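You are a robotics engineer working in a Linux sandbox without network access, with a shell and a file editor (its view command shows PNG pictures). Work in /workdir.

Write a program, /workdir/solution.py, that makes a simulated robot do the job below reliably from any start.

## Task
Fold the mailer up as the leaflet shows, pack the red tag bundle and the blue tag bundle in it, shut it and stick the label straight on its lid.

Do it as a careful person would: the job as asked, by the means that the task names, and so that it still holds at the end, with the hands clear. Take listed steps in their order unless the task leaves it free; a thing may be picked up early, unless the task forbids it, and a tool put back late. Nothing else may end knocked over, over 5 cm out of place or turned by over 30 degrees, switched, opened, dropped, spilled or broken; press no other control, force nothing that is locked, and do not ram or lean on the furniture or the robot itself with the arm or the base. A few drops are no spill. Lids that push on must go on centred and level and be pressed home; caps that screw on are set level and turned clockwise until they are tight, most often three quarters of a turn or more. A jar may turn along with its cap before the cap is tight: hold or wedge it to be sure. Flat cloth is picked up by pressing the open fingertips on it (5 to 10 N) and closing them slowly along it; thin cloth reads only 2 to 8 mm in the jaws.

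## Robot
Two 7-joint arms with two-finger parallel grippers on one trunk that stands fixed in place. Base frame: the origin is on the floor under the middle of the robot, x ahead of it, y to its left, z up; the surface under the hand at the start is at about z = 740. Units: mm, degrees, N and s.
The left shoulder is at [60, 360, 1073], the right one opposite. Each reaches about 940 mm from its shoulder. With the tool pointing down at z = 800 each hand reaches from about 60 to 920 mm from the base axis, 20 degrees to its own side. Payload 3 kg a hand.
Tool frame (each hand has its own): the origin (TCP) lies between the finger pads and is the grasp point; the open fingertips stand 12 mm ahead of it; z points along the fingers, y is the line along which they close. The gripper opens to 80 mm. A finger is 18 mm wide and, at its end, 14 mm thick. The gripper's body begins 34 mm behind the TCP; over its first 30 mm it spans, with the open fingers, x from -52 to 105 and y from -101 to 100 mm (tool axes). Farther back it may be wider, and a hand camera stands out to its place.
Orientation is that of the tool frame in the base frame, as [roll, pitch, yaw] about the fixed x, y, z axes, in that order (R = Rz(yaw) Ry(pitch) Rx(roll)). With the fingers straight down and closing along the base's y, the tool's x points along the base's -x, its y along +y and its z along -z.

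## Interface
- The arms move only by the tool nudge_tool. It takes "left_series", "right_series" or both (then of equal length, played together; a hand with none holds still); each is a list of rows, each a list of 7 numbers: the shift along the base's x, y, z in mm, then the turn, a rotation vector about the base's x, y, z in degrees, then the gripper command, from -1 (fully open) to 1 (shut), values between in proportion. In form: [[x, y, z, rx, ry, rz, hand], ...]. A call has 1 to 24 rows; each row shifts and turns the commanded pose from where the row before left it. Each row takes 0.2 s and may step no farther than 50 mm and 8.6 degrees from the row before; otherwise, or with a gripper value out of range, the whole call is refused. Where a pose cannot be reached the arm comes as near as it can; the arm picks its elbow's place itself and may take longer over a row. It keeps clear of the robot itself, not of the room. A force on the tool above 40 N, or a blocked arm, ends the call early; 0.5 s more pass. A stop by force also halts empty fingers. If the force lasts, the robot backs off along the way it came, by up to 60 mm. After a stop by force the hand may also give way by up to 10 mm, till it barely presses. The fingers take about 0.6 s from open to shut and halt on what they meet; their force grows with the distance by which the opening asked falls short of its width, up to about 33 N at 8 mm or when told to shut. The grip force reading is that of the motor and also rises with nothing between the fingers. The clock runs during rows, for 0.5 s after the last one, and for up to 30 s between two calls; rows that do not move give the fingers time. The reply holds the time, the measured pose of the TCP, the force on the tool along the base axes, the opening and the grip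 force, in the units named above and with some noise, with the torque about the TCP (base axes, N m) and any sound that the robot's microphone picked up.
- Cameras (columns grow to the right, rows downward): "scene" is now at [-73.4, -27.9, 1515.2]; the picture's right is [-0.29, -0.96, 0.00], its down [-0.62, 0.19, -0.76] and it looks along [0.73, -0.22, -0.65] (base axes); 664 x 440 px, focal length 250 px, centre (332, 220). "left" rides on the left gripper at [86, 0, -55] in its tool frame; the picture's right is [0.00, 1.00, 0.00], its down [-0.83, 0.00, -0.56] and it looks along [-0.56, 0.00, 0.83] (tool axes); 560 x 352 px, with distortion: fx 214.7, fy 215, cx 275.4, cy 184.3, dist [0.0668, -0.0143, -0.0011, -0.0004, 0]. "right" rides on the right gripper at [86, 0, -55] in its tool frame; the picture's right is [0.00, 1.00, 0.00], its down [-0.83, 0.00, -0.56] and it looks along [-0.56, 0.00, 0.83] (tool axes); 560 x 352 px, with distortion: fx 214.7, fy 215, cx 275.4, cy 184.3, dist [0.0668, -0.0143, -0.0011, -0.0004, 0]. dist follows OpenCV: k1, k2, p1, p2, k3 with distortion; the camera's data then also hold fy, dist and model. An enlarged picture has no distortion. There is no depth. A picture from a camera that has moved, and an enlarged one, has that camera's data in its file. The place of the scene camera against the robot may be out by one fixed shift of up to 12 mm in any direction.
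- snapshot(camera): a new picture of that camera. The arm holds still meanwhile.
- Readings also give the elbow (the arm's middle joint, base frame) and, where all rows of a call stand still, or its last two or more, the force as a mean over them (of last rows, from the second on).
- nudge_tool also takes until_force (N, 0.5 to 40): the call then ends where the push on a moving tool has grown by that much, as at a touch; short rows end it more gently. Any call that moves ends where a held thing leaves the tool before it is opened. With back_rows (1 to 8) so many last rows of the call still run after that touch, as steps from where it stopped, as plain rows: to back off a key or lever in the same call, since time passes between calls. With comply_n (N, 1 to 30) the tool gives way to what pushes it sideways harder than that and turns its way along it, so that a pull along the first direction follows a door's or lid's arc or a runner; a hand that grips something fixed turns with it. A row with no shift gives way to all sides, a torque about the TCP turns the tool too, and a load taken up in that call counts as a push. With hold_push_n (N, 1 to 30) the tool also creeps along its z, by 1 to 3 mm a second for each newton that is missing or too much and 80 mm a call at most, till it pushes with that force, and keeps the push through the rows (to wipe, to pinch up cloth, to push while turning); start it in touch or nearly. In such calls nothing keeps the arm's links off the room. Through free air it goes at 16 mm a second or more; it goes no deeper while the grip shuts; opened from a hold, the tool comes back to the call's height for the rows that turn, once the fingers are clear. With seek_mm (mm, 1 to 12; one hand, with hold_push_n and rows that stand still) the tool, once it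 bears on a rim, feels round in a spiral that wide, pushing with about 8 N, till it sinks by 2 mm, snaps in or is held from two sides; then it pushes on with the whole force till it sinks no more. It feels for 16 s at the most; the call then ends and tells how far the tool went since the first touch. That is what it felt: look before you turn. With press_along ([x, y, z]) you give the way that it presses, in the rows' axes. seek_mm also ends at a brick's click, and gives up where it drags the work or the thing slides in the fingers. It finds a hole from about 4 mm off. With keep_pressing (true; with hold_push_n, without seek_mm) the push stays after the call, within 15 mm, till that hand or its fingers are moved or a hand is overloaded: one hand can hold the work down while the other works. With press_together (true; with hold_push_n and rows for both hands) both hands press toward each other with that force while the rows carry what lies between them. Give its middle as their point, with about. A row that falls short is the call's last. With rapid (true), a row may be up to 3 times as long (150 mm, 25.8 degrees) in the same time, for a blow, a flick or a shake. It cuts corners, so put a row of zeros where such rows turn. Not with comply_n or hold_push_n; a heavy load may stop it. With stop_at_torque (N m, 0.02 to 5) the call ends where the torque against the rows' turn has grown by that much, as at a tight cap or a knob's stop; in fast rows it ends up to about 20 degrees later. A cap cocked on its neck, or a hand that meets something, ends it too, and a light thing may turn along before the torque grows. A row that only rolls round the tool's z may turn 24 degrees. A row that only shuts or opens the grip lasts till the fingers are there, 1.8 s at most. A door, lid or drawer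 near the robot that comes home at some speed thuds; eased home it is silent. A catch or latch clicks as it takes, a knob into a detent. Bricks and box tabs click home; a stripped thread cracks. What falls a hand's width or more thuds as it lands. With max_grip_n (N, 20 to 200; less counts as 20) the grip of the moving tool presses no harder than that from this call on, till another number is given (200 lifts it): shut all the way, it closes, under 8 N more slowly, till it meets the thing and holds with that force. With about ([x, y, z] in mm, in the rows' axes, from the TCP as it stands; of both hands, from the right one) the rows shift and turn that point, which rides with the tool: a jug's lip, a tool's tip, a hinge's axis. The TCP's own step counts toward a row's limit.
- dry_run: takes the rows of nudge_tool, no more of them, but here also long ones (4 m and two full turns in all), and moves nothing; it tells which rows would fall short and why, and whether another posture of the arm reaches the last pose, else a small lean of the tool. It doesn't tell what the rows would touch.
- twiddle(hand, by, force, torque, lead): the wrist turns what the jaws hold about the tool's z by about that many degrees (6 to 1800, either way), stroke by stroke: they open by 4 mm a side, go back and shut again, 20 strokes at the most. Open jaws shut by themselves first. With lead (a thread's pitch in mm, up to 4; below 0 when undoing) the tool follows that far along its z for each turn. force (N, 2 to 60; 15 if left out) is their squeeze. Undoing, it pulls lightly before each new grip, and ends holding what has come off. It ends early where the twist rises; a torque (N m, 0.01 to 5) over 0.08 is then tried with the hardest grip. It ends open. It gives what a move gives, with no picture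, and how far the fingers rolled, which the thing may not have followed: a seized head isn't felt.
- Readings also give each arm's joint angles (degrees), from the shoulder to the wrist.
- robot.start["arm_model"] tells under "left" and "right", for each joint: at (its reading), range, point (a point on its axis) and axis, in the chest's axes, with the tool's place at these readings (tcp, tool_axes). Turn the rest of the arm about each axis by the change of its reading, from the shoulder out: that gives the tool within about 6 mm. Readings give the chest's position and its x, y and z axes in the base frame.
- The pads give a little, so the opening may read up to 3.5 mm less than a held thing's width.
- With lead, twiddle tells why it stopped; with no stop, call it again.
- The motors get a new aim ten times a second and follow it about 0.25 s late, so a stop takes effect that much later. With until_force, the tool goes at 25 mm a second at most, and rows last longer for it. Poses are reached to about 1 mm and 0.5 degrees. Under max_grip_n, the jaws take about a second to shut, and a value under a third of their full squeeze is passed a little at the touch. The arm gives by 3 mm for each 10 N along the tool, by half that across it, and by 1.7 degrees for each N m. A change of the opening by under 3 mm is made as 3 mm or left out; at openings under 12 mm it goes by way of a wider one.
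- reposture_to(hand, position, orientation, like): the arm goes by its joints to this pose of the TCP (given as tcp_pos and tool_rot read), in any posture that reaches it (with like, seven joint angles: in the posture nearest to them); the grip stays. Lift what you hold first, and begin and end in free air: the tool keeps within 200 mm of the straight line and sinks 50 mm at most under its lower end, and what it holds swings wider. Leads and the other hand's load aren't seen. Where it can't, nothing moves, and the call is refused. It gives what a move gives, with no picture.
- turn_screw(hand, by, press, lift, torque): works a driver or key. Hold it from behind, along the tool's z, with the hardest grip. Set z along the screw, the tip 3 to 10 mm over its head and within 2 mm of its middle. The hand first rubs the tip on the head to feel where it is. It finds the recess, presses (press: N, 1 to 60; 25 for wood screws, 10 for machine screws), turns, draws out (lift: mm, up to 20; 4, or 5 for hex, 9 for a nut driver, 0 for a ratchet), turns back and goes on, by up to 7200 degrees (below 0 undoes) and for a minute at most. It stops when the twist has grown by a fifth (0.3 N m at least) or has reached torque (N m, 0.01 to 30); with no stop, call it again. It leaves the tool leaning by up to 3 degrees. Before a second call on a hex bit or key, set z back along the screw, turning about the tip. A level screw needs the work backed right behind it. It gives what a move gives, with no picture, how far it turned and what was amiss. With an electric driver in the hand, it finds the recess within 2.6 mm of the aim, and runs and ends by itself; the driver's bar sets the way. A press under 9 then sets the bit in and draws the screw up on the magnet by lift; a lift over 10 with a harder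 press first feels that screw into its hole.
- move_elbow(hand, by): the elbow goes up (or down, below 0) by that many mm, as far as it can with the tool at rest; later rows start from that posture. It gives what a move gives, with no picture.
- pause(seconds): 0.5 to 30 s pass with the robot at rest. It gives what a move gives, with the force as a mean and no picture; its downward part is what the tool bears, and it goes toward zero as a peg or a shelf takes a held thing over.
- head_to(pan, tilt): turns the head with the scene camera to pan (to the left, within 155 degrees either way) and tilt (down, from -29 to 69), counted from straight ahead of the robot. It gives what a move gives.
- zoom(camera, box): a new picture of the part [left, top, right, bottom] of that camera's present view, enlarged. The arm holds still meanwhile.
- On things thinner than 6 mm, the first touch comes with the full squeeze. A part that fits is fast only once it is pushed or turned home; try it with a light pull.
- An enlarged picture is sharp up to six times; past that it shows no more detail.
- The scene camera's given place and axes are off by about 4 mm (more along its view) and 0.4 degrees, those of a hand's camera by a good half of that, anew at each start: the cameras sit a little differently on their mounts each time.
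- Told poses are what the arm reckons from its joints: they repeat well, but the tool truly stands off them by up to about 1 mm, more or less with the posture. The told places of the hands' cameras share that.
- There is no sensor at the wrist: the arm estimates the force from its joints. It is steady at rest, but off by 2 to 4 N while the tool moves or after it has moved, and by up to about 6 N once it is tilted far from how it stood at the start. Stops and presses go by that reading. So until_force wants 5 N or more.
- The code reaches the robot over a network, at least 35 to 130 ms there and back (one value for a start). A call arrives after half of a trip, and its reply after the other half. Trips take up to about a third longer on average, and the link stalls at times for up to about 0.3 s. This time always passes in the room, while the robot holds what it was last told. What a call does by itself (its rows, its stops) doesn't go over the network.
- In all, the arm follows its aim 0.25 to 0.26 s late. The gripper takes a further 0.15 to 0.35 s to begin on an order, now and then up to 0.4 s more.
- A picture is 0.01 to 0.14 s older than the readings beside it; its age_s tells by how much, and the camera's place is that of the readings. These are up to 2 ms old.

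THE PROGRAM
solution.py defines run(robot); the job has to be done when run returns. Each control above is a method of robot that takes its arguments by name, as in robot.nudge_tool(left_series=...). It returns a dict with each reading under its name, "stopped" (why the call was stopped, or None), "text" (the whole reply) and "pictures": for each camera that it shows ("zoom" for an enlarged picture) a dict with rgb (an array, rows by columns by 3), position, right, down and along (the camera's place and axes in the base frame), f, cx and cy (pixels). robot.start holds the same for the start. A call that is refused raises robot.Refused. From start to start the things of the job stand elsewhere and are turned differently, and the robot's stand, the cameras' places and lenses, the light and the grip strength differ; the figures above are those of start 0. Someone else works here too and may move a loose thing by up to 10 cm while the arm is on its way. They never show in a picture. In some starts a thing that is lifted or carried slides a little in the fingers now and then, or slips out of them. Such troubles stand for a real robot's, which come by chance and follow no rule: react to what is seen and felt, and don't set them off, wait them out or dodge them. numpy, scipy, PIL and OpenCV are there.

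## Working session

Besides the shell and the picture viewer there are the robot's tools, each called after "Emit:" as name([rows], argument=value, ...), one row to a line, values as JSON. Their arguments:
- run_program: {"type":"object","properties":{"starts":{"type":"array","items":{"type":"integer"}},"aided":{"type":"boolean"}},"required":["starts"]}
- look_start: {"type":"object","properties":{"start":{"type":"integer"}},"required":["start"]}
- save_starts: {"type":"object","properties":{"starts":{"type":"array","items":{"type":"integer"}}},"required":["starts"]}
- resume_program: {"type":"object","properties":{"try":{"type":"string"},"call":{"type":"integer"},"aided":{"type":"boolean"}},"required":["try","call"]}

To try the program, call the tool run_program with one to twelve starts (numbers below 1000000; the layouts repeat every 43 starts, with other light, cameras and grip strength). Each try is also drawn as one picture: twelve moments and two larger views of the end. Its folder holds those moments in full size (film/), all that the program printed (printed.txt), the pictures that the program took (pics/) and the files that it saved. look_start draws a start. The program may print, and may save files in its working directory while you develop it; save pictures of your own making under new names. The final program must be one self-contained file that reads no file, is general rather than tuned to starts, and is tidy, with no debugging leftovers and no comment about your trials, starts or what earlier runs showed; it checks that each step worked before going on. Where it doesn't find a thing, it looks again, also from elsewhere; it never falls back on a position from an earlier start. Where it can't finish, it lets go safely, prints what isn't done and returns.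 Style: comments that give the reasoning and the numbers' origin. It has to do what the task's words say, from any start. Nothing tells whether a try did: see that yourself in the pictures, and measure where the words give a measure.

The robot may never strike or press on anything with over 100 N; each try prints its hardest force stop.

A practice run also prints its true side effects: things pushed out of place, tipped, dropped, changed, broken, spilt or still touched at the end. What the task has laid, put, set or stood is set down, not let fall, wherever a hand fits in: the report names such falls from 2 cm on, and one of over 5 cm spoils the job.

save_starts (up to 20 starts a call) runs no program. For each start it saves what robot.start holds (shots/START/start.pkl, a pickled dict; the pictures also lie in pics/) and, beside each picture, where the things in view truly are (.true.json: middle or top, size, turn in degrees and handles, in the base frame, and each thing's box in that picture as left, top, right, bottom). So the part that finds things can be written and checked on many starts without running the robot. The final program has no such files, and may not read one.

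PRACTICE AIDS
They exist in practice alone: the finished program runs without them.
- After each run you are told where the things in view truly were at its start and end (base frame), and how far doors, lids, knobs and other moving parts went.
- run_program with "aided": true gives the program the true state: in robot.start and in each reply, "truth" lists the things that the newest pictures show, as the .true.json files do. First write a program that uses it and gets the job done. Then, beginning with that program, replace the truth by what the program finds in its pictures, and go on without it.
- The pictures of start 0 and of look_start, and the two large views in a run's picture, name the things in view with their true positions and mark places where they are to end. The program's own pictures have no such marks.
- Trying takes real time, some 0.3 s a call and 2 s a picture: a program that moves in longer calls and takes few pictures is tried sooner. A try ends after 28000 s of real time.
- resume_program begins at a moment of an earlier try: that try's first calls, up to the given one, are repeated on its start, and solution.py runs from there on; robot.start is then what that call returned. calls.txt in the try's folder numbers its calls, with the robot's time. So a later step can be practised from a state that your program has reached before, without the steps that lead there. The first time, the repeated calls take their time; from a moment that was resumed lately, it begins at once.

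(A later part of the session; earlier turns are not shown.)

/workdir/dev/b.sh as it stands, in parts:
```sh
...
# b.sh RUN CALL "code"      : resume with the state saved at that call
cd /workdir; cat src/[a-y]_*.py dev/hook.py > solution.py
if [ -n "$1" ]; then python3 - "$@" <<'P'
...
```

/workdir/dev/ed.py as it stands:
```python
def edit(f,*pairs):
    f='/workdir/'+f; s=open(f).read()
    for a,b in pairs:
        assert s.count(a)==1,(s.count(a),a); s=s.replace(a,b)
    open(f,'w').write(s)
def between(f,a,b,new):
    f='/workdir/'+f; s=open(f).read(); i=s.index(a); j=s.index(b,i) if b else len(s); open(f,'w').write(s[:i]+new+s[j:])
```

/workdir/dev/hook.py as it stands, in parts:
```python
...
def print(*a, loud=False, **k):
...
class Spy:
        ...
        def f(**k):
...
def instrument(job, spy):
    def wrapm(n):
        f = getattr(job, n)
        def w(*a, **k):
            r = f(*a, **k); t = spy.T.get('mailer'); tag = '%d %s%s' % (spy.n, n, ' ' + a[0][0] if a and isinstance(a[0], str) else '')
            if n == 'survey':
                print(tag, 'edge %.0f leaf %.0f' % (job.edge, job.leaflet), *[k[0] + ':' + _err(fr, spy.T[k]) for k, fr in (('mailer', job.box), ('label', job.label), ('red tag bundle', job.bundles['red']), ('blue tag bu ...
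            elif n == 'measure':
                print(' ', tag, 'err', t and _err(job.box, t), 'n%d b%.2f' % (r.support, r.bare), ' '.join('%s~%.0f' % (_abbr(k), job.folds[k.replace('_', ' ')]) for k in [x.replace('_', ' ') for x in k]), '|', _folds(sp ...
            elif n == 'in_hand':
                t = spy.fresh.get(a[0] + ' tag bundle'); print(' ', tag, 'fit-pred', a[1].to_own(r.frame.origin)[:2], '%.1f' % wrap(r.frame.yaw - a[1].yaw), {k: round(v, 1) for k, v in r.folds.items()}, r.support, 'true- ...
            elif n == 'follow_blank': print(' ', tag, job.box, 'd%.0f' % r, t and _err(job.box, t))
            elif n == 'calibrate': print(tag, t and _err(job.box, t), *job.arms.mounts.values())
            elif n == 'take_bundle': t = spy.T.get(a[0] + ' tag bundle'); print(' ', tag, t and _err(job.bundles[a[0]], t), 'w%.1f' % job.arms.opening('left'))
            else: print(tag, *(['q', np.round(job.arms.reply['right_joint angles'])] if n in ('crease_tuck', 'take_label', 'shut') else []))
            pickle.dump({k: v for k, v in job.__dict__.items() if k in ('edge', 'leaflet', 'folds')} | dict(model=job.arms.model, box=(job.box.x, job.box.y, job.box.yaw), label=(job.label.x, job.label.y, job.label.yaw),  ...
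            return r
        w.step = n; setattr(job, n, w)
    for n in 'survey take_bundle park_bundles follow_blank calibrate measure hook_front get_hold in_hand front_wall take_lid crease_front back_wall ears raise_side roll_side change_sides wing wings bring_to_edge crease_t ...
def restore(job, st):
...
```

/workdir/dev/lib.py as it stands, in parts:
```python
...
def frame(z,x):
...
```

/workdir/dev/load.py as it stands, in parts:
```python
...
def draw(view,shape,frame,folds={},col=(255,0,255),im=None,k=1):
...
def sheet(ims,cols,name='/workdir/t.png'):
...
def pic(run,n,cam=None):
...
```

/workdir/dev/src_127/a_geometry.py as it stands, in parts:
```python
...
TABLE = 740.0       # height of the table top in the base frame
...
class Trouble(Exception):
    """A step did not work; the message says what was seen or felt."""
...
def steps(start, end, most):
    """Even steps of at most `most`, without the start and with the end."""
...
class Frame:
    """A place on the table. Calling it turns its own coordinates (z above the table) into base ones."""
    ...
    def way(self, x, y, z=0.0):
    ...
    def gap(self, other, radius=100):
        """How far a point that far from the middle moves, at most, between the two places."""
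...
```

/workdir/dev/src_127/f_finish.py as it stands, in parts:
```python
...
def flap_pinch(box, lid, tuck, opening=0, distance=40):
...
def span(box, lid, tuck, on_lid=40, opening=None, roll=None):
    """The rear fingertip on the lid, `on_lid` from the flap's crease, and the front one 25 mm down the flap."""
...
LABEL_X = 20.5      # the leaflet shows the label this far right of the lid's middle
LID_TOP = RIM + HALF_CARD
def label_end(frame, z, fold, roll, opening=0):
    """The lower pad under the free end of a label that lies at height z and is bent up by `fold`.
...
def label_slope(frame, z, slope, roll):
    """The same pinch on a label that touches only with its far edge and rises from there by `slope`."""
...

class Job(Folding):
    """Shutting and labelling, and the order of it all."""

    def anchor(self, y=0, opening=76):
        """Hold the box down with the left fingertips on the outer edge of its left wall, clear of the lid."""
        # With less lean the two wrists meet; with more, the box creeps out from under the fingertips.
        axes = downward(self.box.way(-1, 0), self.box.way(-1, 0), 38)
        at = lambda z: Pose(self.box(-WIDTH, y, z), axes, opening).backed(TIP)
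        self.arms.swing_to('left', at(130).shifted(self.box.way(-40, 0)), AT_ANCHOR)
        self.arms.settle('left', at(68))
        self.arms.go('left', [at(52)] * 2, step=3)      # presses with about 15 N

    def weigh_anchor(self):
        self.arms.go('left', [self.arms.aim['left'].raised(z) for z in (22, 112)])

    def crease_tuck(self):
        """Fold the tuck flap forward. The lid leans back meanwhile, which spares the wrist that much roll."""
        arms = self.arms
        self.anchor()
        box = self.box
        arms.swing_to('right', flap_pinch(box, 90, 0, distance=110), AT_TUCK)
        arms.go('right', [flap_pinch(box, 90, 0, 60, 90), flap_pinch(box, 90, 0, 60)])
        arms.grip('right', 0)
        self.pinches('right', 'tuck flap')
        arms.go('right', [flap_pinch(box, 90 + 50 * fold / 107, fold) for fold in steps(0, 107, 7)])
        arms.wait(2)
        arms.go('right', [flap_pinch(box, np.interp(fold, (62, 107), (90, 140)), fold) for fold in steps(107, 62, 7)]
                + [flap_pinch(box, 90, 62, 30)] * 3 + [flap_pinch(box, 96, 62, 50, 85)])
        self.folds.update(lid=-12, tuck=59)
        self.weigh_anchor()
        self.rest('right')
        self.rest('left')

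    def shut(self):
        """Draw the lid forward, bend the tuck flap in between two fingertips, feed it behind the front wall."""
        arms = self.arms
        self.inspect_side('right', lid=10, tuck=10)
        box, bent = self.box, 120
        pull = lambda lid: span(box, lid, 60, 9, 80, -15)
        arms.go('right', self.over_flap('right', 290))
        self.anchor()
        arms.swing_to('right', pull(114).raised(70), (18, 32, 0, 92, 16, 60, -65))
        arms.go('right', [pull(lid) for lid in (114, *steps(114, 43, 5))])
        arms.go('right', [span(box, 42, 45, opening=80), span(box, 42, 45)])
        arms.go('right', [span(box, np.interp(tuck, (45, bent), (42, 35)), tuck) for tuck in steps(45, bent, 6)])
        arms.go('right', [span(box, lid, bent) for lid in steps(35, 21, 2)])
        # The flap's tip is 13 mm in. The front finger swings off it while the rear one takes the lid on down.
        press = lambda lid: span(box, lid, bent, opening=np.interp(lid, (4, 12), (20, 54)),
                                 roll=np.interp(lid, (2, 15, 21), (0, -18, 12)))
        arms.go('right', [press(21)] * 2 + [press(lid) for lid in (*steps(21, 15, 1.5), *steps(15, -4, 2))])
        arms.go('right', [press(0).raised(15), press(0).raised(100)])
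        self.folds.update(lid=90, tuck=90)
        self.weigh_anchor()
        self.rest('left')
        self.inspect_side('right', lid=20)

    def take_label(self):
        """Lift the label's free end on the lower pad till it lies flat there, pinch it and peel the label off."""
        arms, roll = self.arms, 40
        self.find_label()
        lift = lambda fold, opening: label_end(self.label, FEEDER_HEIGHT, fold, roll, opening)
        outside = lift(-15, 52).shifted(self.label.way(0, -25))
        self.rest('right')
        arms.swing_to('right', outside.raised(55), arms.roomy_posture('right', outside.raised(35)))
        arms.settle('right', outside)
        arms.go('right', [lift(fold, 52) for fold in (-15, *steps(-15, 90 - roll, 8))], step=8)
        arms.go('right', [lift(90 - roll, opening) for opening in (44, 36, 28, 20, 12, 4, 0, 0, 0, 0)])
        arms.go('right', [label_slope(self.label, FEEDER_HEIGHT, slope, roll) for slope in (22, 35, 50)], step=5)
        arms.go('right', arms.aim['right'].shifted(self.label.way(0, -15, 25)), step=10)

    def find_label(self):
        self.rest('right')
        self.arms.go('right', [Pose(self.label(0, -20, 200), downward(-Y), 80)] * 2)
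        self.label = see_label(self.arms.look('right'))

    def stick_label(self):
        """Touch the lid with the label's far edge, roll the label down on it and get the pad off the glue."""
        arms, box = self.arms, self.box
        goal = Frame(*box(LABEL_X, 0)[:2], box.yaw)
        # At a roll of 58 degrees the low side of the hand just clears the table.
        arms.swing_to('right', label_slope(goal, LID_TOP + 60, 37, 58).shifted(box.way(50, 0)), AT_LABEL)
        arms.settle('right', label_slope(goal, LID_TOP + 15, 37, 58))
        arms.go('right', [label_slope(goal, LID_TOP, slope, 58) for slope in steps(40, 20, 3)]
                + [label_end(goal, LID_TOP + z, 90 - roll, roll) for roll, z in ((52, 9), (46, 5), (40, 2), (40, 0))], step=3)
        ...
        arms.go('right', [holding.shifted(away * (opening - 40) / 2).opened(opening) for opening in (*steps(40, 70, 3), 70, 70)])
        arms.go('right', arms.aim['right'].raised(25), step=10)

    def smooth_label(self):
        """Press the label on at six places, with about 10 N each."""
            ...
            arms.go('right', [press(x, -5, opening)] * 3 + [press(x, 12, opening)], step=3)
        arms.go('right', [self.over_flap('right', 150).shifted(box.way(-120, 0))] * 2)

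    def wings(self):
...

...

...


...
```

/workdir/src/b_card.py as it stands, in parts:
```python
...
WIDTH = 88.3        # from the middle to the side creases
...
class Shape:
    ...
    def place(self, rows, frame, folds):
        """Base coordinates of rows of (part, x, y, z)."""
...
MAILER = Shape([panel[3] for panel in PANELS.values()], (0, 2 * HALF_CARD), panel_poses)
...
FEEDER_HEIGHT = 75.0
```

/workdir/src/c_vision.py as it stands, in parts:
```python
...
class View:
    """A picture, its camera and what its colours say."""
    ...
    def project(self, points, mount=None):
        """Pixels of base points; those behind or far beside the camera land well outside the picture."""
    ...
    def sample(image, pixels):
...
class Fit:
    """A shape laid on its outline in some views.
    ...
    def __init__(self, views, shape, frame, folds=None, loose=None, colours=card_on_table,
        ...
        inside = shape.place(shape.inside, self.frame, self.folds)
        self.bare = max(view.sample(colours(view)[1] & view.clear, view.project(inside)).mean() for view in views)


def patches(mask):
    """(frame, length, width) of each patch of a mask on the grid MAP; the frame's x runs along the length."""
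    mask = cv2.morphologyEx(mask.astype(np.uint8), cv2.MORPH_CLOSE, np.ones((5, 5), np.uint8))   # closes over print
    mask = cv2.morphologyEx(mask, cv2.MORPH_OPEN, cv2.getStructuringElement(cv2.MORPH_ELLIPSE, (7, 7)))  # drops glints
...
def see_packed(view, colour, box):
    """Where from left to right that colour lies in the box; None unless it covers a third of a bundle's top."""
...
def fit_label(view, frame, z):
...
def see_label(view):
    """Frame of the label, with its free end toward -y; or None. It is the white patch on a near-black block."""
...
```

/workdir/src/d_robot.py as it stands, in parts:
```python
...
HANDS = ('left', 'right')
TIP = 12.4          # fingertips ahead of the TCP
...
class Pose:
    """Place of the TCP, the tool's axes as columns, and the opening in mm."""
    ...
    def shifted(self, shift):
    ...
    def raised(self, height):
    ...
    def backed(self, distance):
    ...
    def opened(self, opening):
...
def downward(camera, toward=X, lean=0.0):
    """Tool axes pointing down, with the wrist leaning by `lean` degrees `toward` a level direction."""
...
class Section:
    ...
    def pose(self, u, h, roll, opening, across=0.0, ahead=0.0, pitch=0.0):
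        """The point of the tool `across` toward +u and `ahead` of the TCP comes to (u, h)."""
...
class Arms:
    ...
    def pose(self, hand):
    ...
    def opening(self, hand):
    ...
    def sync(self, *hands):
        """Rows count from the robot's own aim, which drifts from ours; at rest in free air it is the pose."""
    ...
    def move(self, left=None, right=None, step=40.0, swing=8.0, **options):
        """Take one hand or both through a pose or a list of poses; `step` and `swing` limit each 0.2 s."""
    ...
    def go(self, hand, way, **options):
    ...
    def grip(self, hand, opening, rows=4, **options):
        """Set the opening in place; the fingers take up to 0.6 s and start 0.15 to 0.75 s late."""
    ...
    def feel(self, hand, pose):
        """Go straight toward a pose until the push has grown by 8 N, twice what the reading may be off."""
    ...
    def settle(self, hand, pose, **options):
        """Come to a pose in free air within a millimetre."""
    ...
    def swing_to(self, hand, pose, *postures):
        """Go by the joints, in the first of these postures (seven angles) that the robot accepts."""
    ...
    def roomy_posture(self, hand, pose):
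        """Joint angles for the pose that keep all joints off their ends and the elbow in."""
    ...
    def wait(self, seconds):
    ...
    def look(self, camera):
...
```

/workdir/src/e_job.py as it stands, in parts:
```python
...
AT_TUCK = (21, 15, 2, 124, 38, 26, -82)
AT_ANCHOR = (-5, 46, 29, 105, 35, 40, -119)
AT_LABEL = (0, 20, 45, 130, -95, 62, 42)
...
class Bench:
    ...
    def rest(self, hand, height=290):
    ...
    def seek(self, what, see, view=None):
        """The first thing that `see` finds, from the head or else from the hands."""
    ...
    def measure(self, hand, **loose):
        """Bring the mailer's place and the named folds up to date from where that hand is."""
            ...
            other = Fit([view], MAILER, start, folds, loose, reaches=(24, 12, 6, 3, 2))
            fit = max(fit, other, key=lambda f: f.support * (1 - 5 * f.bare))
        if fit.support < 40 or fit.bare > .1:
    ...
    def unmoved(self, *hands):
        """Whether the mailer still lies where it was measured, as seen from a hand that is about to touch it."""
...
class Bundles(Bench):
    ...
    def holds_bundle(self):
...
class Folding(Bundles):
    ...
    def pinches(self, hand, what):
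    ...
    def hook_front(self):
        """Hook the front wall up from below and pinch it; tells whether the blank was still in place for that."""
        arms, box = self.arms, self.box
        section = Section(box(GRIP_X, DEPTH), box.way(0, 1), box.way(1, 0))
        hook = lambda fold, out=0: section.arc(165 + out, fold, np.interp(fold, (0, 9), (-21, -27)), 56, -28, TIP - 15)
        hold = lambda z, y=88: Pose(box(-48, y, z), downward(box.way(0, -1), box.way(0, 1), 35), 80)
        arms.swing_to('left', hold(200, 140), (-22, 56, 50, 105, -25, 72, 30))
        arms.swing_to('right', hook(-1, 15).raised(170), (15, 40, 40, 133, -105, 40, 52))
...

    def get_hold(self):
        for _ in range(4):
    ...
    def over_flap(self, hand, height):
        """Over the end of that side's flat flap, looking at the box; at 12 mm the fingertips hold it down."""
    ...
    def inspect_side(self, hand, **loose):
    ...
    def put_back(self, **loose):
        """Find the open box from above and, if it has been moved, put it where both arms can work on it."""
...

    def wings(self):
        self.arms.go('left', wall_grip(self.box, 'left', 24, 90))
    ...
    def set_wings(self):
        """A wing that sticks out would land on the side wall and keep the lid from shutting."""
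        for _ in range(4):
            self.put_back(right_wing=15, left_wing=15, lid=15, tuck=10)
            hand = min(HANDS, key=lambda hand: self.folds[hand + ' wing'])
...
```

```bash
cd /workdir; python3 - <<'P'
import sys; sys.path.insert(0,'dev')
from ed import *
between('src/f_finish.py','class Job(Folding):','    def stick_label','''class Job(Folding):
    """Shutting and labelling, and the order of it all."""

    def anchor(self):
        """Hold the box down with the left fingertips on the outer edge of its left wall, clear of the lid."""
        arms = self.arms
        for _ in range(3):
            self.set_wings()
            # With less lean the two wrists meet; with more, the box creeps out from under the fingertips.
            axes = downward(self.box.way(-1, 0), self.box.way(-1, 0), 38)
            at = lambda z: Pose(self.box(-WIDTH, 0, z), axes, 76).backed(TIP)
            arms.swing_to('left', at(130).shifted(self.box.way(-40, 0)), AT_ANCHOR)
            arms.settle('left', at(68))
            if self.unmoved('right'):
                arms.go('left', [at(52)] * 2, step=3)       # presses with about 15 N
                self.inspect_side('right', lid=10, tuck=10)
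                arms.go('right', self.over_flap('right', 290))
                return
            self.weigh_anchor()
        raise Trouble('the box does not stay in its place')

    def weigh_anchor(self):
        self.arms.go('left', [self.arms.aim['left'].raised(z) for z in (22, 112)])

    def crease_tuck(self):
        """Fold the tuck flap forward. The lid leans back meanwhile, which spares the wrist that much roll."""
        arms = self.arms
        self.anchor()
        box = self.box
        arms.swing_to('right', flap_pinch(box, 90, 0, distance=110), AT_TUCK)
        arms.go('right', [flap_pinch(box, 90, 0, 60, 90), flap_pinch(box, 90, 0, 60)])
        arms.grip('right', 0)
        self.pinches('right', 'tuck flap')
        arms.go('right', [flap_pinch(box, 90 + 50 * fold / 107, fold) for fold in steps(0, 107, 7)])
        arms.wait(2)
        arms.go('right', [flap_pinch(box, np.interp(fold, (62, 107), (90, 140)), fold) for fold in steps(107, 62, 7)]
                + [flap_pinch(box, 90, 62, 30)] * 3 + [flap_pinch(box, 96, 62, 50, 85)])
        self.folds.update(lid=-14, tuck=57)
        self.weigh_anchor()
        self.rest('right')
        self.rest('left')

    def lower_lid(self):
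        """Draw the lid forward, bend the tuck flap in between two fingertips, feed it behind the front wall."""
        arms, box, bent = self.arms, self.box, 120
        pull, first = lambda lid: span(box, lid, 60, 9, 80, -15), 102 - self.folds['lid']
        arms.swing_to('right', pull(114).raised(70), (18, 32, 0, 92, 16, 60, -65))
        arms.go('right', [pull(first).raised(40)] + [pull(lid) for lid in (first, *steps(first, 43, 5))])
        arms.go('right', [span(box, 42, 45, opening=80), span(box, 42, 45)])
        arms.go('right', [span(box, np.interp(tuck, (45, bent), (42, 35)), tuck) for tuck in steps(45, bent, 6)])
        arms.go('right', [span(box, lid, bent) for lid in steps(35, 21, 2)])
        # The flap's tip is 13 mm in. The front finger swings off it while the rear one takes the lid on down.
        press = lambda lid: span(box, lid, bent, opening=np.interp(lid, (4, 12), (20, 54)),
                                 roll=np.interp(lid, (2, 15, 21), (0, -18, 12)))
        arms.go('right', [press(21)] * 2 + [press(lid) for lid in (*steps(21, 15, 1.5), *steps(15, -4, 2))])
        arms.go('right', press(0).raised(15))

    def shut(self):
        for _ in range(3):
            self.anchor()
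            with contextlib.suppress(Trouble):      # a lid that jams is seen to be open below
                self.lower_lid()
            self.arms.go('right', [self.arms.aim['right'].opened(70)] * 2 + [self.arms.aim['right'].opened(70).raised(150)])
            self.weigh_anchor()
            self.rest('left')
            self.arms.go('right', [self.over_flap('right', 230)] * 2)
            view = self.arms.look('right')
            fit = max((Fit([view], MAILER, self.box, {**self.folds, 'lid': lid, 'tuck': 90}, {'lid': 15, 'tuck': 15})
                       for lid in (90, 65, 45, 20)), key=Fit.merit)
            self.box, self.folds = fit.frame, fit.folds
            if self.folds['lid'] > 82:
                self.folds.update(lid=90, tuck=90)
                return
        raise Trouble('the lid does not stay shut')

    def find_label(self):
        """Look at the label from above; if it is not there, look for it anew."""
        for _ in range(2):
            self.rest('right')
            self.arms.go('right', [Pose(self.label(0, -20, 200), downward(-Y), 80)] * 2)
            found = see_label(self.arms.look('right'))
            self.rest('right')
            self.label = found or self.seek('label', see_label)
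            if found:
                return

    def take_label(self):
        """Lift the label's free end on the lower pad till it lies flat there, pinch it and peel the label off."""
        arms, roll = self.arms, 40
        lift = lambda fold, opening: label_end(self.label, FEEDER_HEIGHT, fold, roll, opening)
        for _ in range(3):
            self.find_label()
            outside = lift(-15, 52).shifted(self.label.way(0, -25))
            arms.swing_to('right', outside.raised(55), arms.roomy_posture('right', outside.raised(35)))
            check = fit_label(arms.look('right'), self.label, FEEDER_HEIGHT)
            if check.support > 10 and check.frame.gap(self.label, 40) < 10:
                break
        else:
            raise Trouble('the label is not where it was seen')
        arms.settle('right', outside)
        arms.go('right', [lift(fold, 52) for fold in (-15, *steps(-15, 90 - roll, 8))], step=8)
        arms.go('right', [lift(90 - roll, opening) for opening in (44, 36, 28, 20, 12, 4, 0, 0, 0, 0)])
        arms.go('right', [label_slope(self.label, FEEDER_HEIGHT, slope, roll) for slope in (22, 35, 50)], step=5)
        arms.go('right', arms.aim['right'].shifted(self.label.way(0, -15, 25)), step=10)

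    def label_place(self):
        return Frame(*self.box(LABEL_X, 0)[:2], self.box.yaw)

    def bring_label(self):
        """Hold the label over the lid, where the left hand's camera sees both."""
        arms = self.arms
        # At a roll of 58 degrees the low side of the hand just clears the table.
        over = lambda: label_slope(self.label_place(), LID_TOP + 30, 32, 58)
        for _ in range(3):
            self.take_label()
            arms.swing_to('right', over().shifted(self.box.way(50, 0, 35)), AT_LABEL)
            for _ in range(3):
                arms.move(left=[self.over_flap('left', 170).shifted(self.box.way(0, 20))] * 2, right=[over()] * 2)
                before = self.box
                view = self.measure('left').views[0]
                if self.box.gap(before) < 12:
                    break
            held = np.array([arms.pose('right').backed(-ahead).place for ahead in range(25, 70, 5)])
            if view.sample(view.paper, view.project(held)).mean() > .4:
                return
            arms.go('right', over().raised(100))
        raise Trouble('the label does not come off the feeder')

''')
edit('src/f_finish.py',('''        arms, box = self.arms, self.box
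        goal = Frame(*box(LABEL_X, 0)[:2], box.yaw)
        # At a roll of 58 degrees the low side of the hand just clears the table.
        arms.swing_to('right', label_slope(goal, LID_TOP + 60, 37, 58).shifted(box.way(50, 0)), AT_LABEL)
''','''        arms, box, goal = self.arms, self.box, self.label_place()
'''),
('''        arms.go('right', arms.aim['right'].raised(25), step=10)
''','''        arms.go('right', arms.aim['right'].raised(25), step=10)
        self.rest('left')
'''),
('''        arms.go('right', [self.over_flap('right', 150).shifted(box.way(-120, 0))] * 2)
''','''        arms.go('right', [self.over_flap('right', 150).shifted(box.way(-80, 0))] * 2)
        fit = fit_label(self.measure('right', lid=10).views[0], self.label_place(), LID_TOP)
        self.rest('right')
        if fit.support < 20 or fit.frame.gap(self.label_place(), 50) > 15:
            raise Trouble('the label does not lie straight in its place')
'''))
between('src/f_finish.py','    def wings(self):',None,'''    def let_go(self):
        """Set down a bundle that is still held, then open both hands and lift them clear."""
        arms = self.arms
        failures = (Trouble, arms.robot.Refused)
        arms.sync(*HANDS)
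        with contextlib.suppress(*failures):
            if self.holds_bundle():
                arms.feel('left', arms.aim['left'].raised(TABLE + TIP + 5 - arms.aim['left'].place[2]))
        for hand in HANDS:
            with contextlib.suppress(*failures):
                held = arms.aim[hand].opened(min(arms.opening(hand) + 20, 80))
                clear = held.backed(40)
                arms.go(hand, [held] * 4 + [clear, clear.raised(max(TABLE + 260 - clear.place[2], 0))], step=20)

    def plan(self):
        """The steps in the leaflet's order, each with the part of the job that it belongs to."""
        side = lambda hand: [(f'the {hand} wall', step, hand) for step in (self.ears, self.raise_side, self.roll_side)]
        return [('finding the things', self.survey), ('making room', self.park_bundles),
                *[('the front wall', step) for step in (self.get_hold, self.front_wall, self.take_lid, self.crease_front)],
                ('the back wall', self.back_wall), *side('right'), ('the left wall', self.change_sides), *side('left'),
                ("the lid's wings", self.wings), ('the tuck flap', self.crease_tuck),
                ('packing the bundles', self.fill), ('shutting the lid', self.shut),
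                *[('the label', step) for step in (self.bring_label, self.stick_label, self.smooth_label)]]


def run(robot):
    job = Job(robot)
    plan = job.plan()
    for done, (_, step, *arguments) in enumerate(plan):
        try:
            step(*arguments)
        except (Trouble, robot.Refused) as trouble:
            job.let_go()
            print(f"Stopped: {trouble}. Not done: {', '.join(dict.fromkeys(part for part, *_ in plan[done:]))}.")
            return
''')
edit('src/c_vision.py',('''.mean() for view in views)

''','''.mean() for view in views)

    def merit(self):
        return self.support * (1 - 5 * self.bare)

'''))
edit('src/e_job.py',("key=lambda f: f.support * (1 - 5 * f.bare))","key=Fit.merit)"))
s=open('dev/hook.py').read()
s=s.replace(" get_hold in_hand "," get_hold ").replace("crease_tuck pack shut take_label","crease_tuck pack fill anchor put_back set_wings unmoved carry_box take_tuck shut take_label bring_label")
i=s.index("            elif n == 'in_hand':"); j=s.index("            elif n == 'follow_blank'")
s=s[:i]+"            elif n == 'unmoved': print(' ', tag, r)\n"+s[j:]
s=s.replace("'take_label', 'shut') else []","'take_label') else [job.folds['lid']] if n == 'shut' else []")
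open('dev/hook.py','w').write(s)
P
dev/b.sh 127_start6 259 "go_on(job,'crease_tuck'); summary(job)"
```

```text
(no output)
```

Emit:
resume_program(try="runs/127_start6", call=259, aided=true)

```text
start 6: the program ran to its end; ended at 772 s after 127 calls; force stops 0; side effects: none; picture: runs/135_start6/film.png
truly, at the start (base frame, mm): mailer middle [514.0, -87.0, 741.0], turned 114.0 degrees; red tag bundle middle [412.0, 217.0, 748.0], turned 177.0 degrees; mailer inside top [510.0, -89.0, 743.0], turned 114.0 degrees; blue tag bundle middle [592.0, 102.0, 748.0], turned 129.0 degrees; label middle [405.0, -515.0, 815.0], turned -73.0 degrees; label feeder middle [444.0, -503.0, 777.0], turned -73.0 degrees; mailer left inner wall middle [588.0, -251.0, 741.0], turned to 0.0 degrees (shut 90.0, open 0.0); mailer left wall top middle [575.0, -223.0, 741.0], turned to 0.0 degrees (shut 90.0, open 0.0); mailer left back ear middle [485.0, -219.0, 741.0], turned to 0.0 degrees (shut 90.0, open 0.0); mailer left outer wall middle [562.0, -194.0, 741.0], turned to -0.0 degrees (shut 90.0, open 0.0); mailer right front ear middle [544.0, 45.0, 741.0], turned to -0.0 degrees (shut 90.0, open 0.0); mailer left lid wing middle [405.0, -243.0, 741.0], turned to 0.0 degrees (shut 90.0, open 0.0); mailer right inner wall middle [440.0, 77.0, 741.0], turned to 0.0 degrees (shut 90.0, open 0.0); mailer right wall top middle [453.0, 49.0, 741.0], turned to 0.0 degrees (shut 90.0, open 0.0); mailer right outer wall middle [466.0, 20.0, 741.0], turned to -0.0 degrees (shut 90.0, open 0.0); mailer left front ear middle [633.0, -153.0, 741.0], turned to -0.0 degrees (shut 90.0, open 0.0)
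truly, at the end (base frame, mm): label middle [405.0, -515.0, 815.0], turned -73.0 degrees; mailer right wall top middle [536.0, -143.0, 799.0], turned to 88.0 degrees (shut 90.0, open 0.0); mailer right outer wall middle [535.0, -147.0, 770.0], turned to 89.5 degrees (shut 90.0, open 0.0); mailer right lid wing middle [539.0, -136.0, 775.0], turned to 88.9 degrees (shut 90.0, open 0.0); mailer lid middle [565.0, -63.0, 796.0], turned to 91.5 degrees (shut 90.0, open 0.0); hole punch middle [480.0, 570.0, 770.0], turned -90.0 degrees; hole punch middle [435.0, 570.0, 770.0], turned -90.0 degrees; hole punch middle [525.0, 570.0, 770.0], turned -90.0 degrees; mailer back wall middle [615.0, -81.0, 770.0], turned to 91.0 degrees (shut 90.0, open 0.0); stripper plate middle [490.0, 475.0, 756.0], turned 0.0 degrees; mailer front wall middle [513.0, -45.0, 770.0], turned to 89.4 degrees (shut 90.0, open 0.0); stop pin middle [570.0, 570.0, 788.0], turned -90.0 degrees; head plate middle [490.0, 397.0, 758.0], turned 0.0 degrees; plate rest middle [490.0, 436.0, 746.0], turned -90.0 degrees; punch block middle [525.0, 570.0, 762.0], turned -90.0 degrees; stop pin middle [615.0, 570.0, 788.0], turned -90.0 degrees
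truly, parts that move: mailer left inner wall turns from 90 (shut) to 0 (open) degrees: 0 at the start, 0 to 91 on the way, 91 at the end; mailer left wall top turns from 90 (shut) to 0 (open) degrees: 0 at the start, 0 to 88.3 on the way, 88.3 at the end; mailer left back ear turns from 90 (shut) to 0 (open) degrees: 0 at the start, 0 to 0 on the way, 0 at the end; mailer left outer wall turns from 90 (shut) to 0 (open) degrees: -0 at the start, -0 to 90.4 on the way, 89.5 at the end; mailer right front ear turns from 90 (shut) to 0 (open) degrees: -0 at the start, -0 to 89.5 on the way, 89.5 at the end; mailer left lid wing turns from 90 (shut) to 0 (open) degrees: 0 at the start, 0 to 91 on the way, 90.9 at the end; mailer right inner wall turns from 90 (shut) to 0 (open) degrees: 0 at the start, 0 to 91.3 on the way, 91.3 at the end; mailer right wall top turns from 90 (shut) to 0 (open) degrees: 0 at the start, 0 to 88 on the way, 88 at the end
  263 measure r err 1.0,-1.3,0.6 n218 b0.00 RW~88 LW~92 L~2 T~0 | BW=90 FW=90 LIW=91 LLW=91 LWT=88 RIW=91 RLW=88 ROW=90 RWT=88 TF=-3
264 put_back
264 set_wings
  267 unmoved r True
  270 measure r err 0.2,-2.7,0.2 n156 b0.00 L~1 T~0 | BW=90 FW=90 LFE=90 LIW=91 LLW=91 LOW=90 LWT=88 RLW=88 ROW=90 RWT=88
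271 anchor
280 crease_tuck q [ -3. -21.   2. 147.   1.  54.  -2.]
  286 take_bundle r 1.8,-0.8,-0.2 w38.7
  288 measure l err -0.8,-1.4,0.6 n147 b0.00  | BW=91 FW=90 LFE=90 LIW=91 LOW=90 LWT=88 L=-14 RIW=91 RLW=88 ROW=90 RWT=88
293 pack r
  295 measure l err -0.5,-1.0,0.3 n226 b0.00  | BW=91 FW=90 LIW=91 LLW=91 LOW=90 LWT=88 L=-14 RIW=91 RLW=88 RWT=88 TF=58
  302 take_bundle b 1.6,-0.1,0.2 w38.7
  304 measure l err -0.6,-1.2,-0.1 n147 b0.00  | BW=91 FW=90 LFE=90 LIW=91 LLW=91 LOW=90 LWT=88 L=-14 RIW=91 ROW=90 RWT=88
309 pack b
  311 measure l err -0.1,-1.6,0.0 n210 b0.00  | BW=91 FW=90 LIW=91 LLW=91 LWT=88 L=-14 RIW=91 RLW=88 ROW=90 RWT=88 TF=58
311 fill
  315 measure r err 0.7,-1.4,0.1 n199 b0.00 RW~89 LW~92 L~-16 T~89 | BW=91 FW=90 LIW=91 LLW=91 LOW=90 LWT=88 L=-14 RIW=91 RLW=88 RWT=88 TF=58
316 put_back
316 set_wings
  319 unmoved r True
  322 measure r err -0.4,-1.9,0.0 n140 b0.00 L~-16 T~89 | BW=91 FW=90 LFE=90 LIW=91 LLW=91 LOW=90 LWT=88 L=-14 RLW=88 ROW=90 RWT=88
323 anchor
  339 measure r err -0.2,-0.8,0.5 n287 b0.00 RW~89 LW~92 L~81 T~92 | BW=91 FW=89 LIW=91 LLW=91 LOW=90 LWT=88 L=91 RIW=91 RLW=89 RWT=88 TF=88
340 put_back
340 set_wings
  343 unmoved r True
  346 measure r err -0.8,-2.3,0.6 n252 b0.00 L~85 T~91 | BW=91 FW=89 LIW=91 LLW=91 LOW=90 LWT=88 L=91 RLW=89 ROW=90 RWT=88 TF=88
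347 anchor
  363 measure r err 0.0,-0.4,0.4 n280 b0.00 RW~89 LW~92 L~81 T~92 | BW=91 FW=89 LIW=91 LLW=91 LWT=88 L=92 RIW=91 RLW=89 ROW=90 RWT=88 TF=88
364 put_back
364 set_wings
  367 unmoved r True
  370 measure r err -0.0,-1.9,0.5 n241 b0.00 L~85 T~92 | BW=91 FW=89 LIW=91 LLW=91 LOW=90 LWT=88 L=91 RLW=89 ROW=90 RWT=88 TF=88
371 anchor
TROUBLE 383 the lid does not stay shut [('go_on', 1675), ('shut', 1467)]
left [-471.7 -269.8  289.8] [0.3 1.  0.9] 75.9 [-17. -18.   2. 145.   1.  53. -16.]
right [180.5   0.1 229.9] [0.7 1.5 0.3] 56.4 [ 26.  -6. -10. 142.  -1.  43. -54.]
BW=91 FW=89 L=92 RIW=91 RLW=89 ROW=90 RWT=88 TF=88
BW=91 FW=89 L=92 RLW=89 ROW=90 RWT=88
BW=91 FW=89 L=92 RLW=89 ROW=90 RWT=88
```

```bash
cd /workdir; ls runs/135_start6/pics | grep png | tr '\n' ' '; ls runs/135_start6/ | grep state | tr '\n' ' '
```

```text
306_left.png 310_right.png 314_right.png 317_right.png 330_left.png 332_left.png 336_left.png 344_left.png 347_left.png 349_left.png 353_left.png 361_left.png 365_right.png 369_right.png 372_right.png 386_right.png 390_right.png 394_right.png 397_right.png 411_right.png 415_right.png 419_right.png 423_right.png 436_right.png 437_scene.png 438_left.png 439_right.png state_263_measure.pkl state_264_put_back.pkl state_264_set_wings.pkl state_267_unmoved.pkl state_270_measure.pkl state_271_anchor.pkl state_280_crease_tuck.pkl state_286_take_bundle.pkl state_288_measure.pkl state_293_pack.pkl state_295_measure.pkl state_302_take_bundle.pkl state_304_measure.pkl state_309_pack.pkl state_311_fill.pkl state_311_measure.pkl state_315_measure.pkl state_316_put_back.pkl state_316_set_wings.pkl state_319_unmoved.pkl state_322_measure.pkl state_323_anchor.pkl state_339_measure.pkl state_340_put_back.pkl state_340_set_wings.pkl state_343_unmoved.pkl state_346_measure.pkl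 state_347_anchor.pkl state_363_measure.pkl state_364_put_back.pkl state_364_set_wings.pkl state_367_unmoved.pkl state_370_measure.pkl state_371_anchor.pkl 
```

```bash
cd /workdir; cat >> dev/load.py <<'P'
def state(run,call):
    import pickle
    return pickle.load(open(sorted(glob.glob(f'/workdir/runs/{run}*/state_{call:03d}_*'))[-1],'rb'))
def view_of(run,n,s):
    import os
    f=sorted(glob.glob(f'/workdir/runs/{run}*/pics/{n:03d}_*.png'))[0]; cam=os.path.basename(f)[4:-4]
    return View(pic(run,n),np.array(s['mounts'].get(cam,np.zeros(6))))
P
python3 - <<'P'
import sys; sys.path.insert(0,'dev')
from load import *
out=[]
for n,c in ((361,311),(365,315),(372,322),(386,322),(390,339),(397,346)):
    s=state('135',c); v=view_of('135',n,s); box=Frame(*s['box']); f=s['folds']
    if n==386:
        for lid in (90,65,45,20):
            t=Fit([v],MAILER,box,{**f,'lid':lid,'tuck':90},{'lid':15,'tuck':15}); print(lid,t.folds['lid'],t.folds['tuck'],t.support,t.bare,t.frame)
        f={**f,'lid':90,'tuck':90}
    out.append(draw(v,MAILER,box,f,k=1.5))
    if n==361: print([see_packed(v,c,box) for c in ('red','blue')])
sheet(out,2)
P
```

```text
[np.float64(31.03416149068323), np.float64(-29.29641693811075)]
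90 63.221761452172956 90.0 184 0.014494189 (567.9, -63.5) turned -109.9
65 79.89624736494218 82.44249279828756 322 0.0 (568.2, -63.5) turned -109.9
45 81.93212421115207 80.31981962630645 356 0.0 (567.7, -63.3) turned -109.7
20 80.74071361835003 84.56501881261865 304 0.0 (568.0, -63.5) turned -109.9
```

View /workdir/t.png

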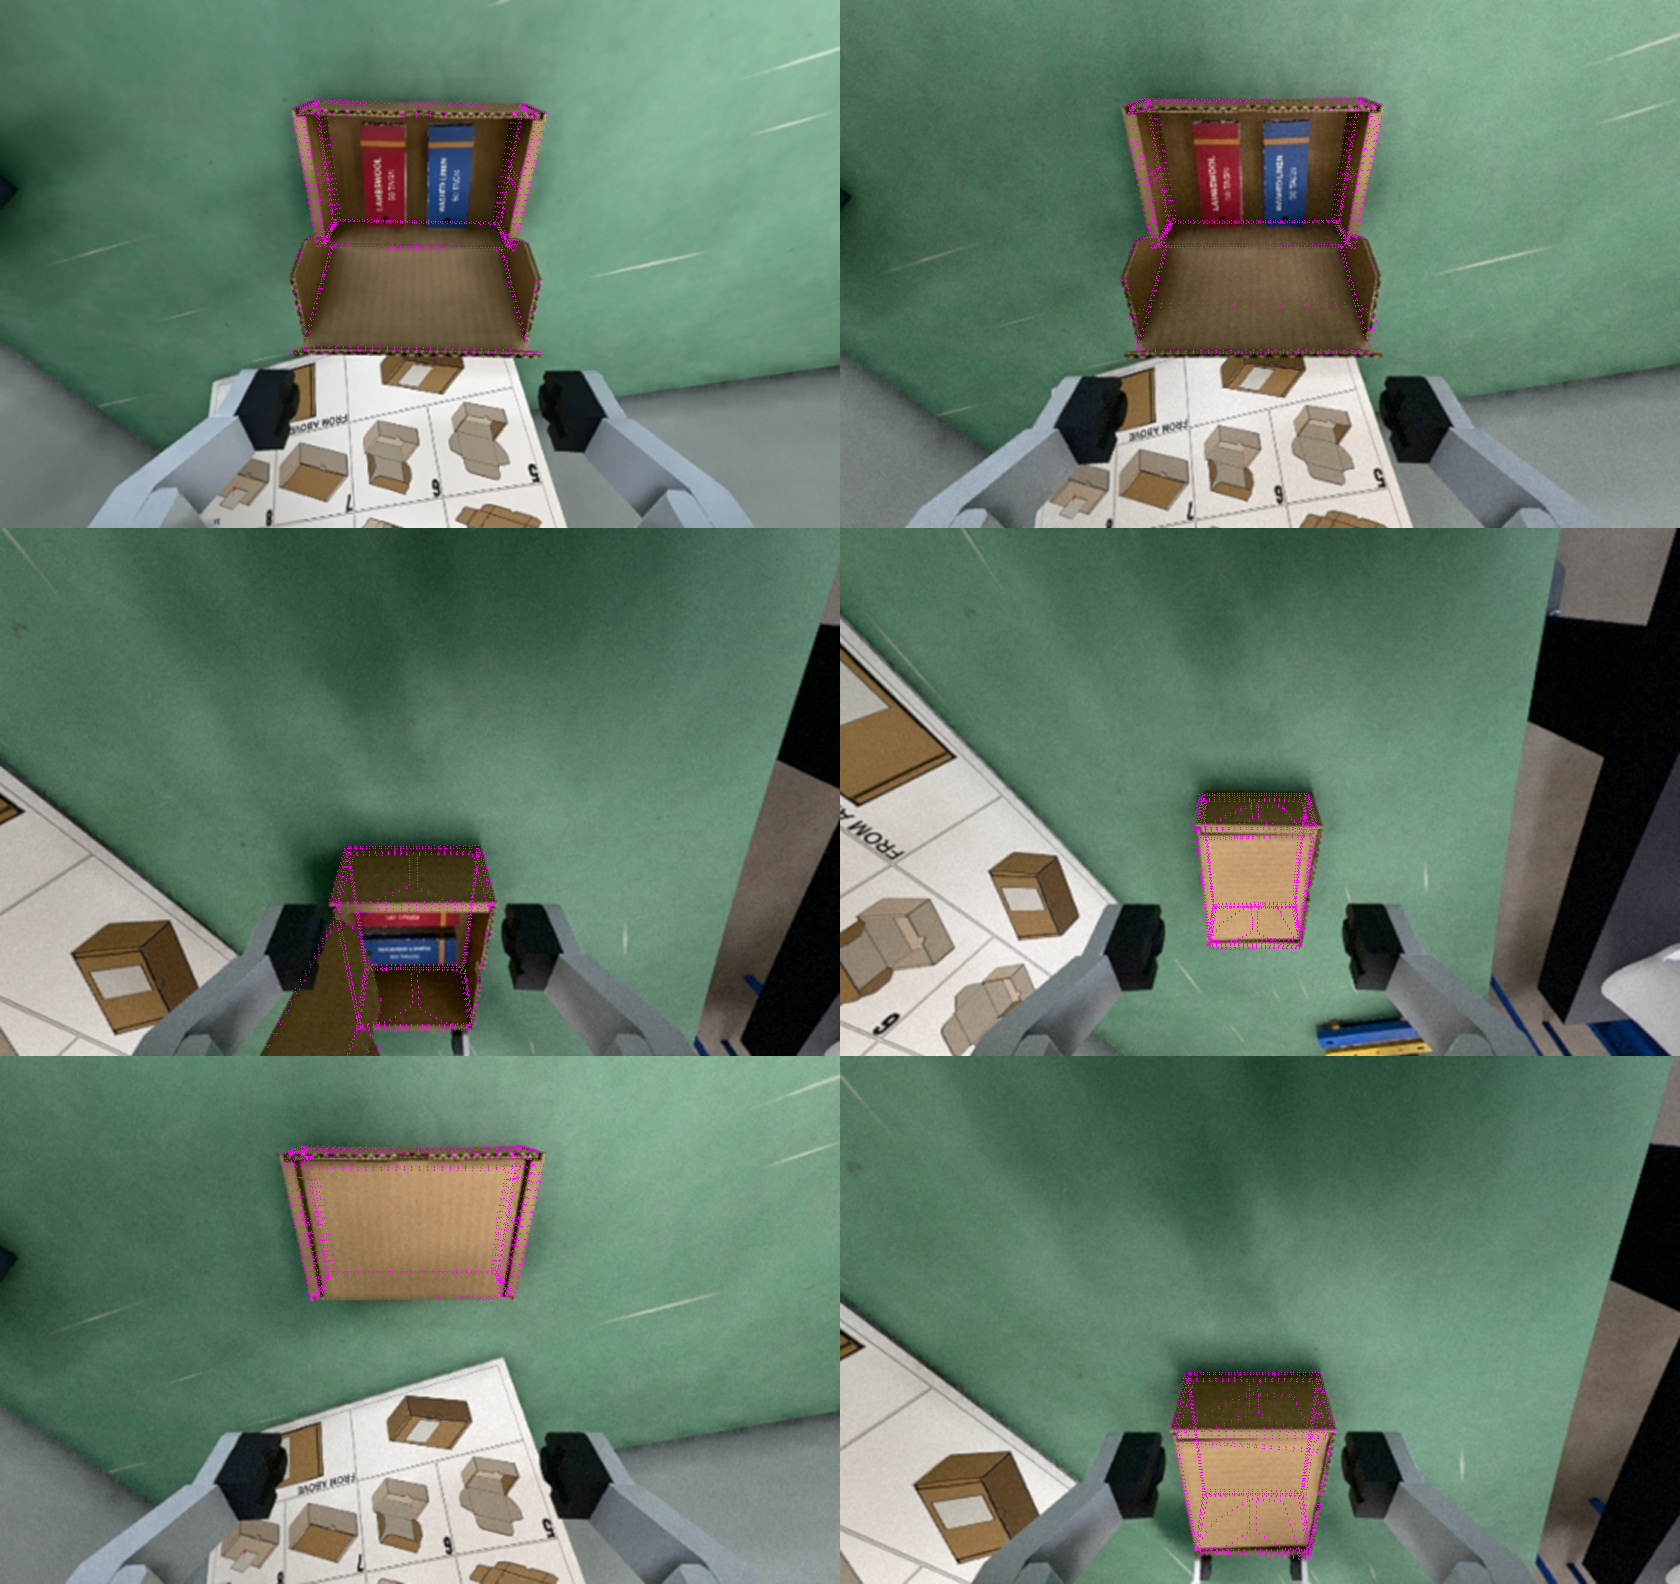

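```bash
cd /workdir; python3 - <<'P'
import sys; sys.path.insert(0,'dev')
from ed import *
edit('src/e_job.py',("self.put_back(right_wing=15, left_wing=15, lid=15, tuck=10)","self.put_back(right_wing=15, left_wing=15, lid=10)"))
edit('src/f_finish.py',('''                self.inspect_side('right', lid=10, tuck=10)
                arms.go('right', self.over_flap('right', 290))
''',''),
("self.measure('right', lid=10).views[0]","self.measure('right').views[0]"))
between('src/f_finish.py','    def shut(self):','    def find_label','''    def shut(self):
        arms = self.arms
        for _ in range(3):
            self.anchor()
            jammed = True
            with contextlib.suppress(Trouble):
                self.lower_lid()
                jammed = False
            arms.go('right', [arms.aim['right'].opened(70).raised(z) for z in (0, 0, 150)])
            self.weigh_anchor()
            self.rest('left')
            arms.go('right', [self.over_flap('right', 230)] * 2)
            # A lid whose flap has missed springs far up. The last 10 degrees do not show in the outline.
            view = arms.look('right')
            fit = max((Fit([view], MAILER, self.box, {**self.folds, 'lid': lid, 'tuck': 90}, {'lid': 15, 'tuck': 15})
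                       for lid in (80, 60, 40, 20)), key=Fit.merit)
            self.box, self.folds = fit.frame, fit.folds
            if self.folds['lid'] > 72 and not jammed:
                self.folds.update(lid=90, tuck=90)
                return
        raise Trouble('the lid does not stay shut')

''')
P
dev/b.sh 135_start6 311 "go_on(job,'shut'); summary(job)"
```

```text
(no output)
```

Emit:
resume_program(try="runs/135_start6", call=311, aided=true)

```text
start 6: the program ran to its end; ended at 724 s after 41 calls; force stops 0; side effects: order label is still touched; picture: runs/136_start6/film.png
truly, at the start (base frame, mm): mailer middle [514.0, -87.0, 741.0], turned 114.0 degrees; red tag bundle middle [412.0, 217.0, 748.0], turned 177.0 degrees; mailer inside top [510.0, -89.0, 743.0], turned 114.0 degrees; blue tag bundle middle [592.0, 102.0, 748.0], turned 129.0 degrees; label middle [405.0, -515.0, 815.0], turned -73.0 degrees; label feeder middle [444.0, -503.0, 777.0], turned -73.0 degrees; mailer left inner wall middle [588.0, -251.0, 741.0], turned to 0.0 degrees (shut 90.0, open 0.0); mailer left wall top middle [575.0, -223.0, 741.0], turned to 0.0 degrees (shut 90.0, open 0.0); mailer left back ear middle [485.0, -219.0, 741.0], turned to 0.0 degrees (shut 90.0, open 0.0); mailer left outer wall middle [562.0, -194.0, 741.0], turned to -0.0 degrees (shut 90.0, open 0.0); mailer right front ear middle [544.0, 45.0, 741.0], turned to -0.0 degrees (shut 90.0, open 0.0); mailer left lid wing middle [405.0, -243.0, 741.0], turned to 0.0 degrees (shut 90.0, open 0.0); mailer right inner wall middle [440.0, 77.0, 741.0], turned to 0.0 degrees (shut 90.0, open 0.0); mailer right wall top middle [453.0, 49.0, 741.0], turned to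 0.0 degrees (shut 90.0, open 0.0); mailer right outer wall middle [466.0, 20.0, 741.0], turned to -0.0 degrees (shut 90.0, open 0.0); mailer left front ear middle [633.0, -153.0, 741.0], turned to -0.0 degrees (shut 90.0, open 0.0)
truly, at the end (base frame, mm): mailer middle [573.0, -66.0, 741.0], turned -107.0 degrees; label middle [569.0, -88.0, 809.0], turned -108.0 degrees; mailer lid middle [574.0, -67.0, 798.0], turned to 90.5 degrees (shut 90.0, open 0.0); mailer tuck flap middle [524.0, -51.0, 771.0], turned to 89.0 degrees (shut 90.0, open 0.0); mailer front wall middle [521.0, -50.0, 770.0], turned to 89.4 degrees (shut 90.0, open 0.0); mailer right wall top middle [548.0, -148.0, 799.0], turned to 87.9 degrees (shut 90.0, open 0.0); mailer right lid wing middle [551.0, -140.0, 777.0], turned to 88.9 degrees (shut 90.0, open 0.0); mailer right inner wall middle [549.0, -144.0, 771.0], turned to 91.3 degrees (shut 90.0, open 0.0); mailer right front ear middle [519.0, -139.0, 769.0], turned to 89.5 degrees (shut 90.0, open 0.0); mailer right outer wall middle [547.0, -151.0, 770.0], turned to 89.5 degrees (shut 90.0, open 0.0); mailer back wall middle [625.0, -82.0, 770.0], turned to 90.6 degrees (shut 90.0, open 0.0); mailer left lid wing middle [597.0, 7.0, 777.0], turned to 90.9 degrees (shut 90.0, open 0.0); mailer left wall top middle [598.0, 15.0, 799.0], turned to 88.3 degrees (shut 90.0, open 0.0); mailer left inner wall middle [597.0, 11.0, 771.0], turned to 91.0 degrees (shut 90.0, open 0.0); mailer left outer wall middle [599.0, 18.0, 770.0], turned to 89.5 degrees (shut 90.0, open 0.0); mailer leaflet middle [862.0, -218.0, 873.0], turned -87.0 degrees
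truly, parts that move: mailer left inner wall turns from 90 (shut) to 0 (open) degrees: 0 at the start, 0 to 91 on the way, 91 at the end; mailer left wall top turns from 90 (shut) to 0 (open) degrees: 0 at the start, 0 to 88.3 on the way, 88.3 at the end; mailer left back ear turns from 90 (shut) to 0 (open) degrees: 0 at the start, 0 to 0 on the way, 0 at the end; mailer left outer wall turns from 90 (shut) to 0 (open) degrees: -0 at the start, -0 to 90.4 on the way, 89.5 at the end; mailer right front ear turns from 90 (shut) to 0 (open) degrees: -0 at the start, -0 to 89.5 on the way, 89.5 at the end; mailer left lid wing turns from 90 (shut) to 0 (open) degrees: 0 at the start, 0 to 91 on the way, 90.9 at the end; mailer right inner wall turns from 90 (shut) to 0 (open) degrees: 0 at the start, 0 to 91.3 on the way, 91.3 at the end; mailer right wall top turns from 90 (shut) to 0 (open) degrees: 0 at the start, 0 to 88 on the way, 87.9 at the end
  315 measure r err 0.9,-1.2,0.2 n230 b0.00 RW~89 LW~92 L~-14 | BW=91 FW=90 LIW=91 LLW=91 LWT=88 L=-14 RIW=91 RLW=88 ROW=90 RWT=88 TF=58
316 put_back
316 set_wings
  319 unmoved r True
320 anchor
332 shut 90
343 take_label q [-16. -14.  -9. 163. 149.  14.  87.]
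  346 measure l err -1.0,-1.5,0.3 n246 b0.00  | BW=90 FW=89 LIW=91 LLW=91 LOW=90 LWT=88 L=91 RIW=91 ROW=90 RWT=88 TF=88
346 bring_label
   !349 ['right hand out of reach, approached as far as the arm can: row 12 (row 12: the arm would meet the other arm; short by 2.']
TROUBLE 349 the right hand stopped: out of reach [('go_on', 1677), ('stick_label', 1532)]
left [-180.2   21.1  169.2] [0.1 0.5 0.8] 55.8 [  6.  29.  20. 105. -13.  49. -76.]
right [ 20.6 -19.6  84.5] [-1.7  1.9  1. ] 36.0 [ -3.  37.  42. 116. -64.  62.  12.]
BW=91 FW=89 LLW=91 LOW=90 LWT=88 L=90 RIW=91 ROW=90 RWT=88
BW=91 FW=89 LLW=91 LOW=90 LWT=88 L=90 RIW=91 ROW=90 RWT=88
BW=91 FW=89 LIW=91 LLW=91 LOW=90 LWT=88 L=90 RFE=90 RIW=91 RLW=89 ROW=90 RWT=88 TF=89
```

```bash
cd /workdir; python3 - <<'P'
import sys; sys.path.insert(0,'dev')
from ed import *
edit('src/f_finish.py',('''        arms.go('right', arms.aim['right'].raised(25), step=10)
        self.rest('left')
''','''        arms.go('right', arms.aim['right'].raised(25), step=10)
'''),
('''            held = np.array([arms.pose('right').backed(-ahead).place for ahead in range(25, 70, 5)])
''','''            self.rest('left')
            held = np.array([arms.pose('right').backed(-ahead).place for ahead in range(25, 70, 5)])
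'''))
P
dev/b.sh
```

```text
(no output)
```

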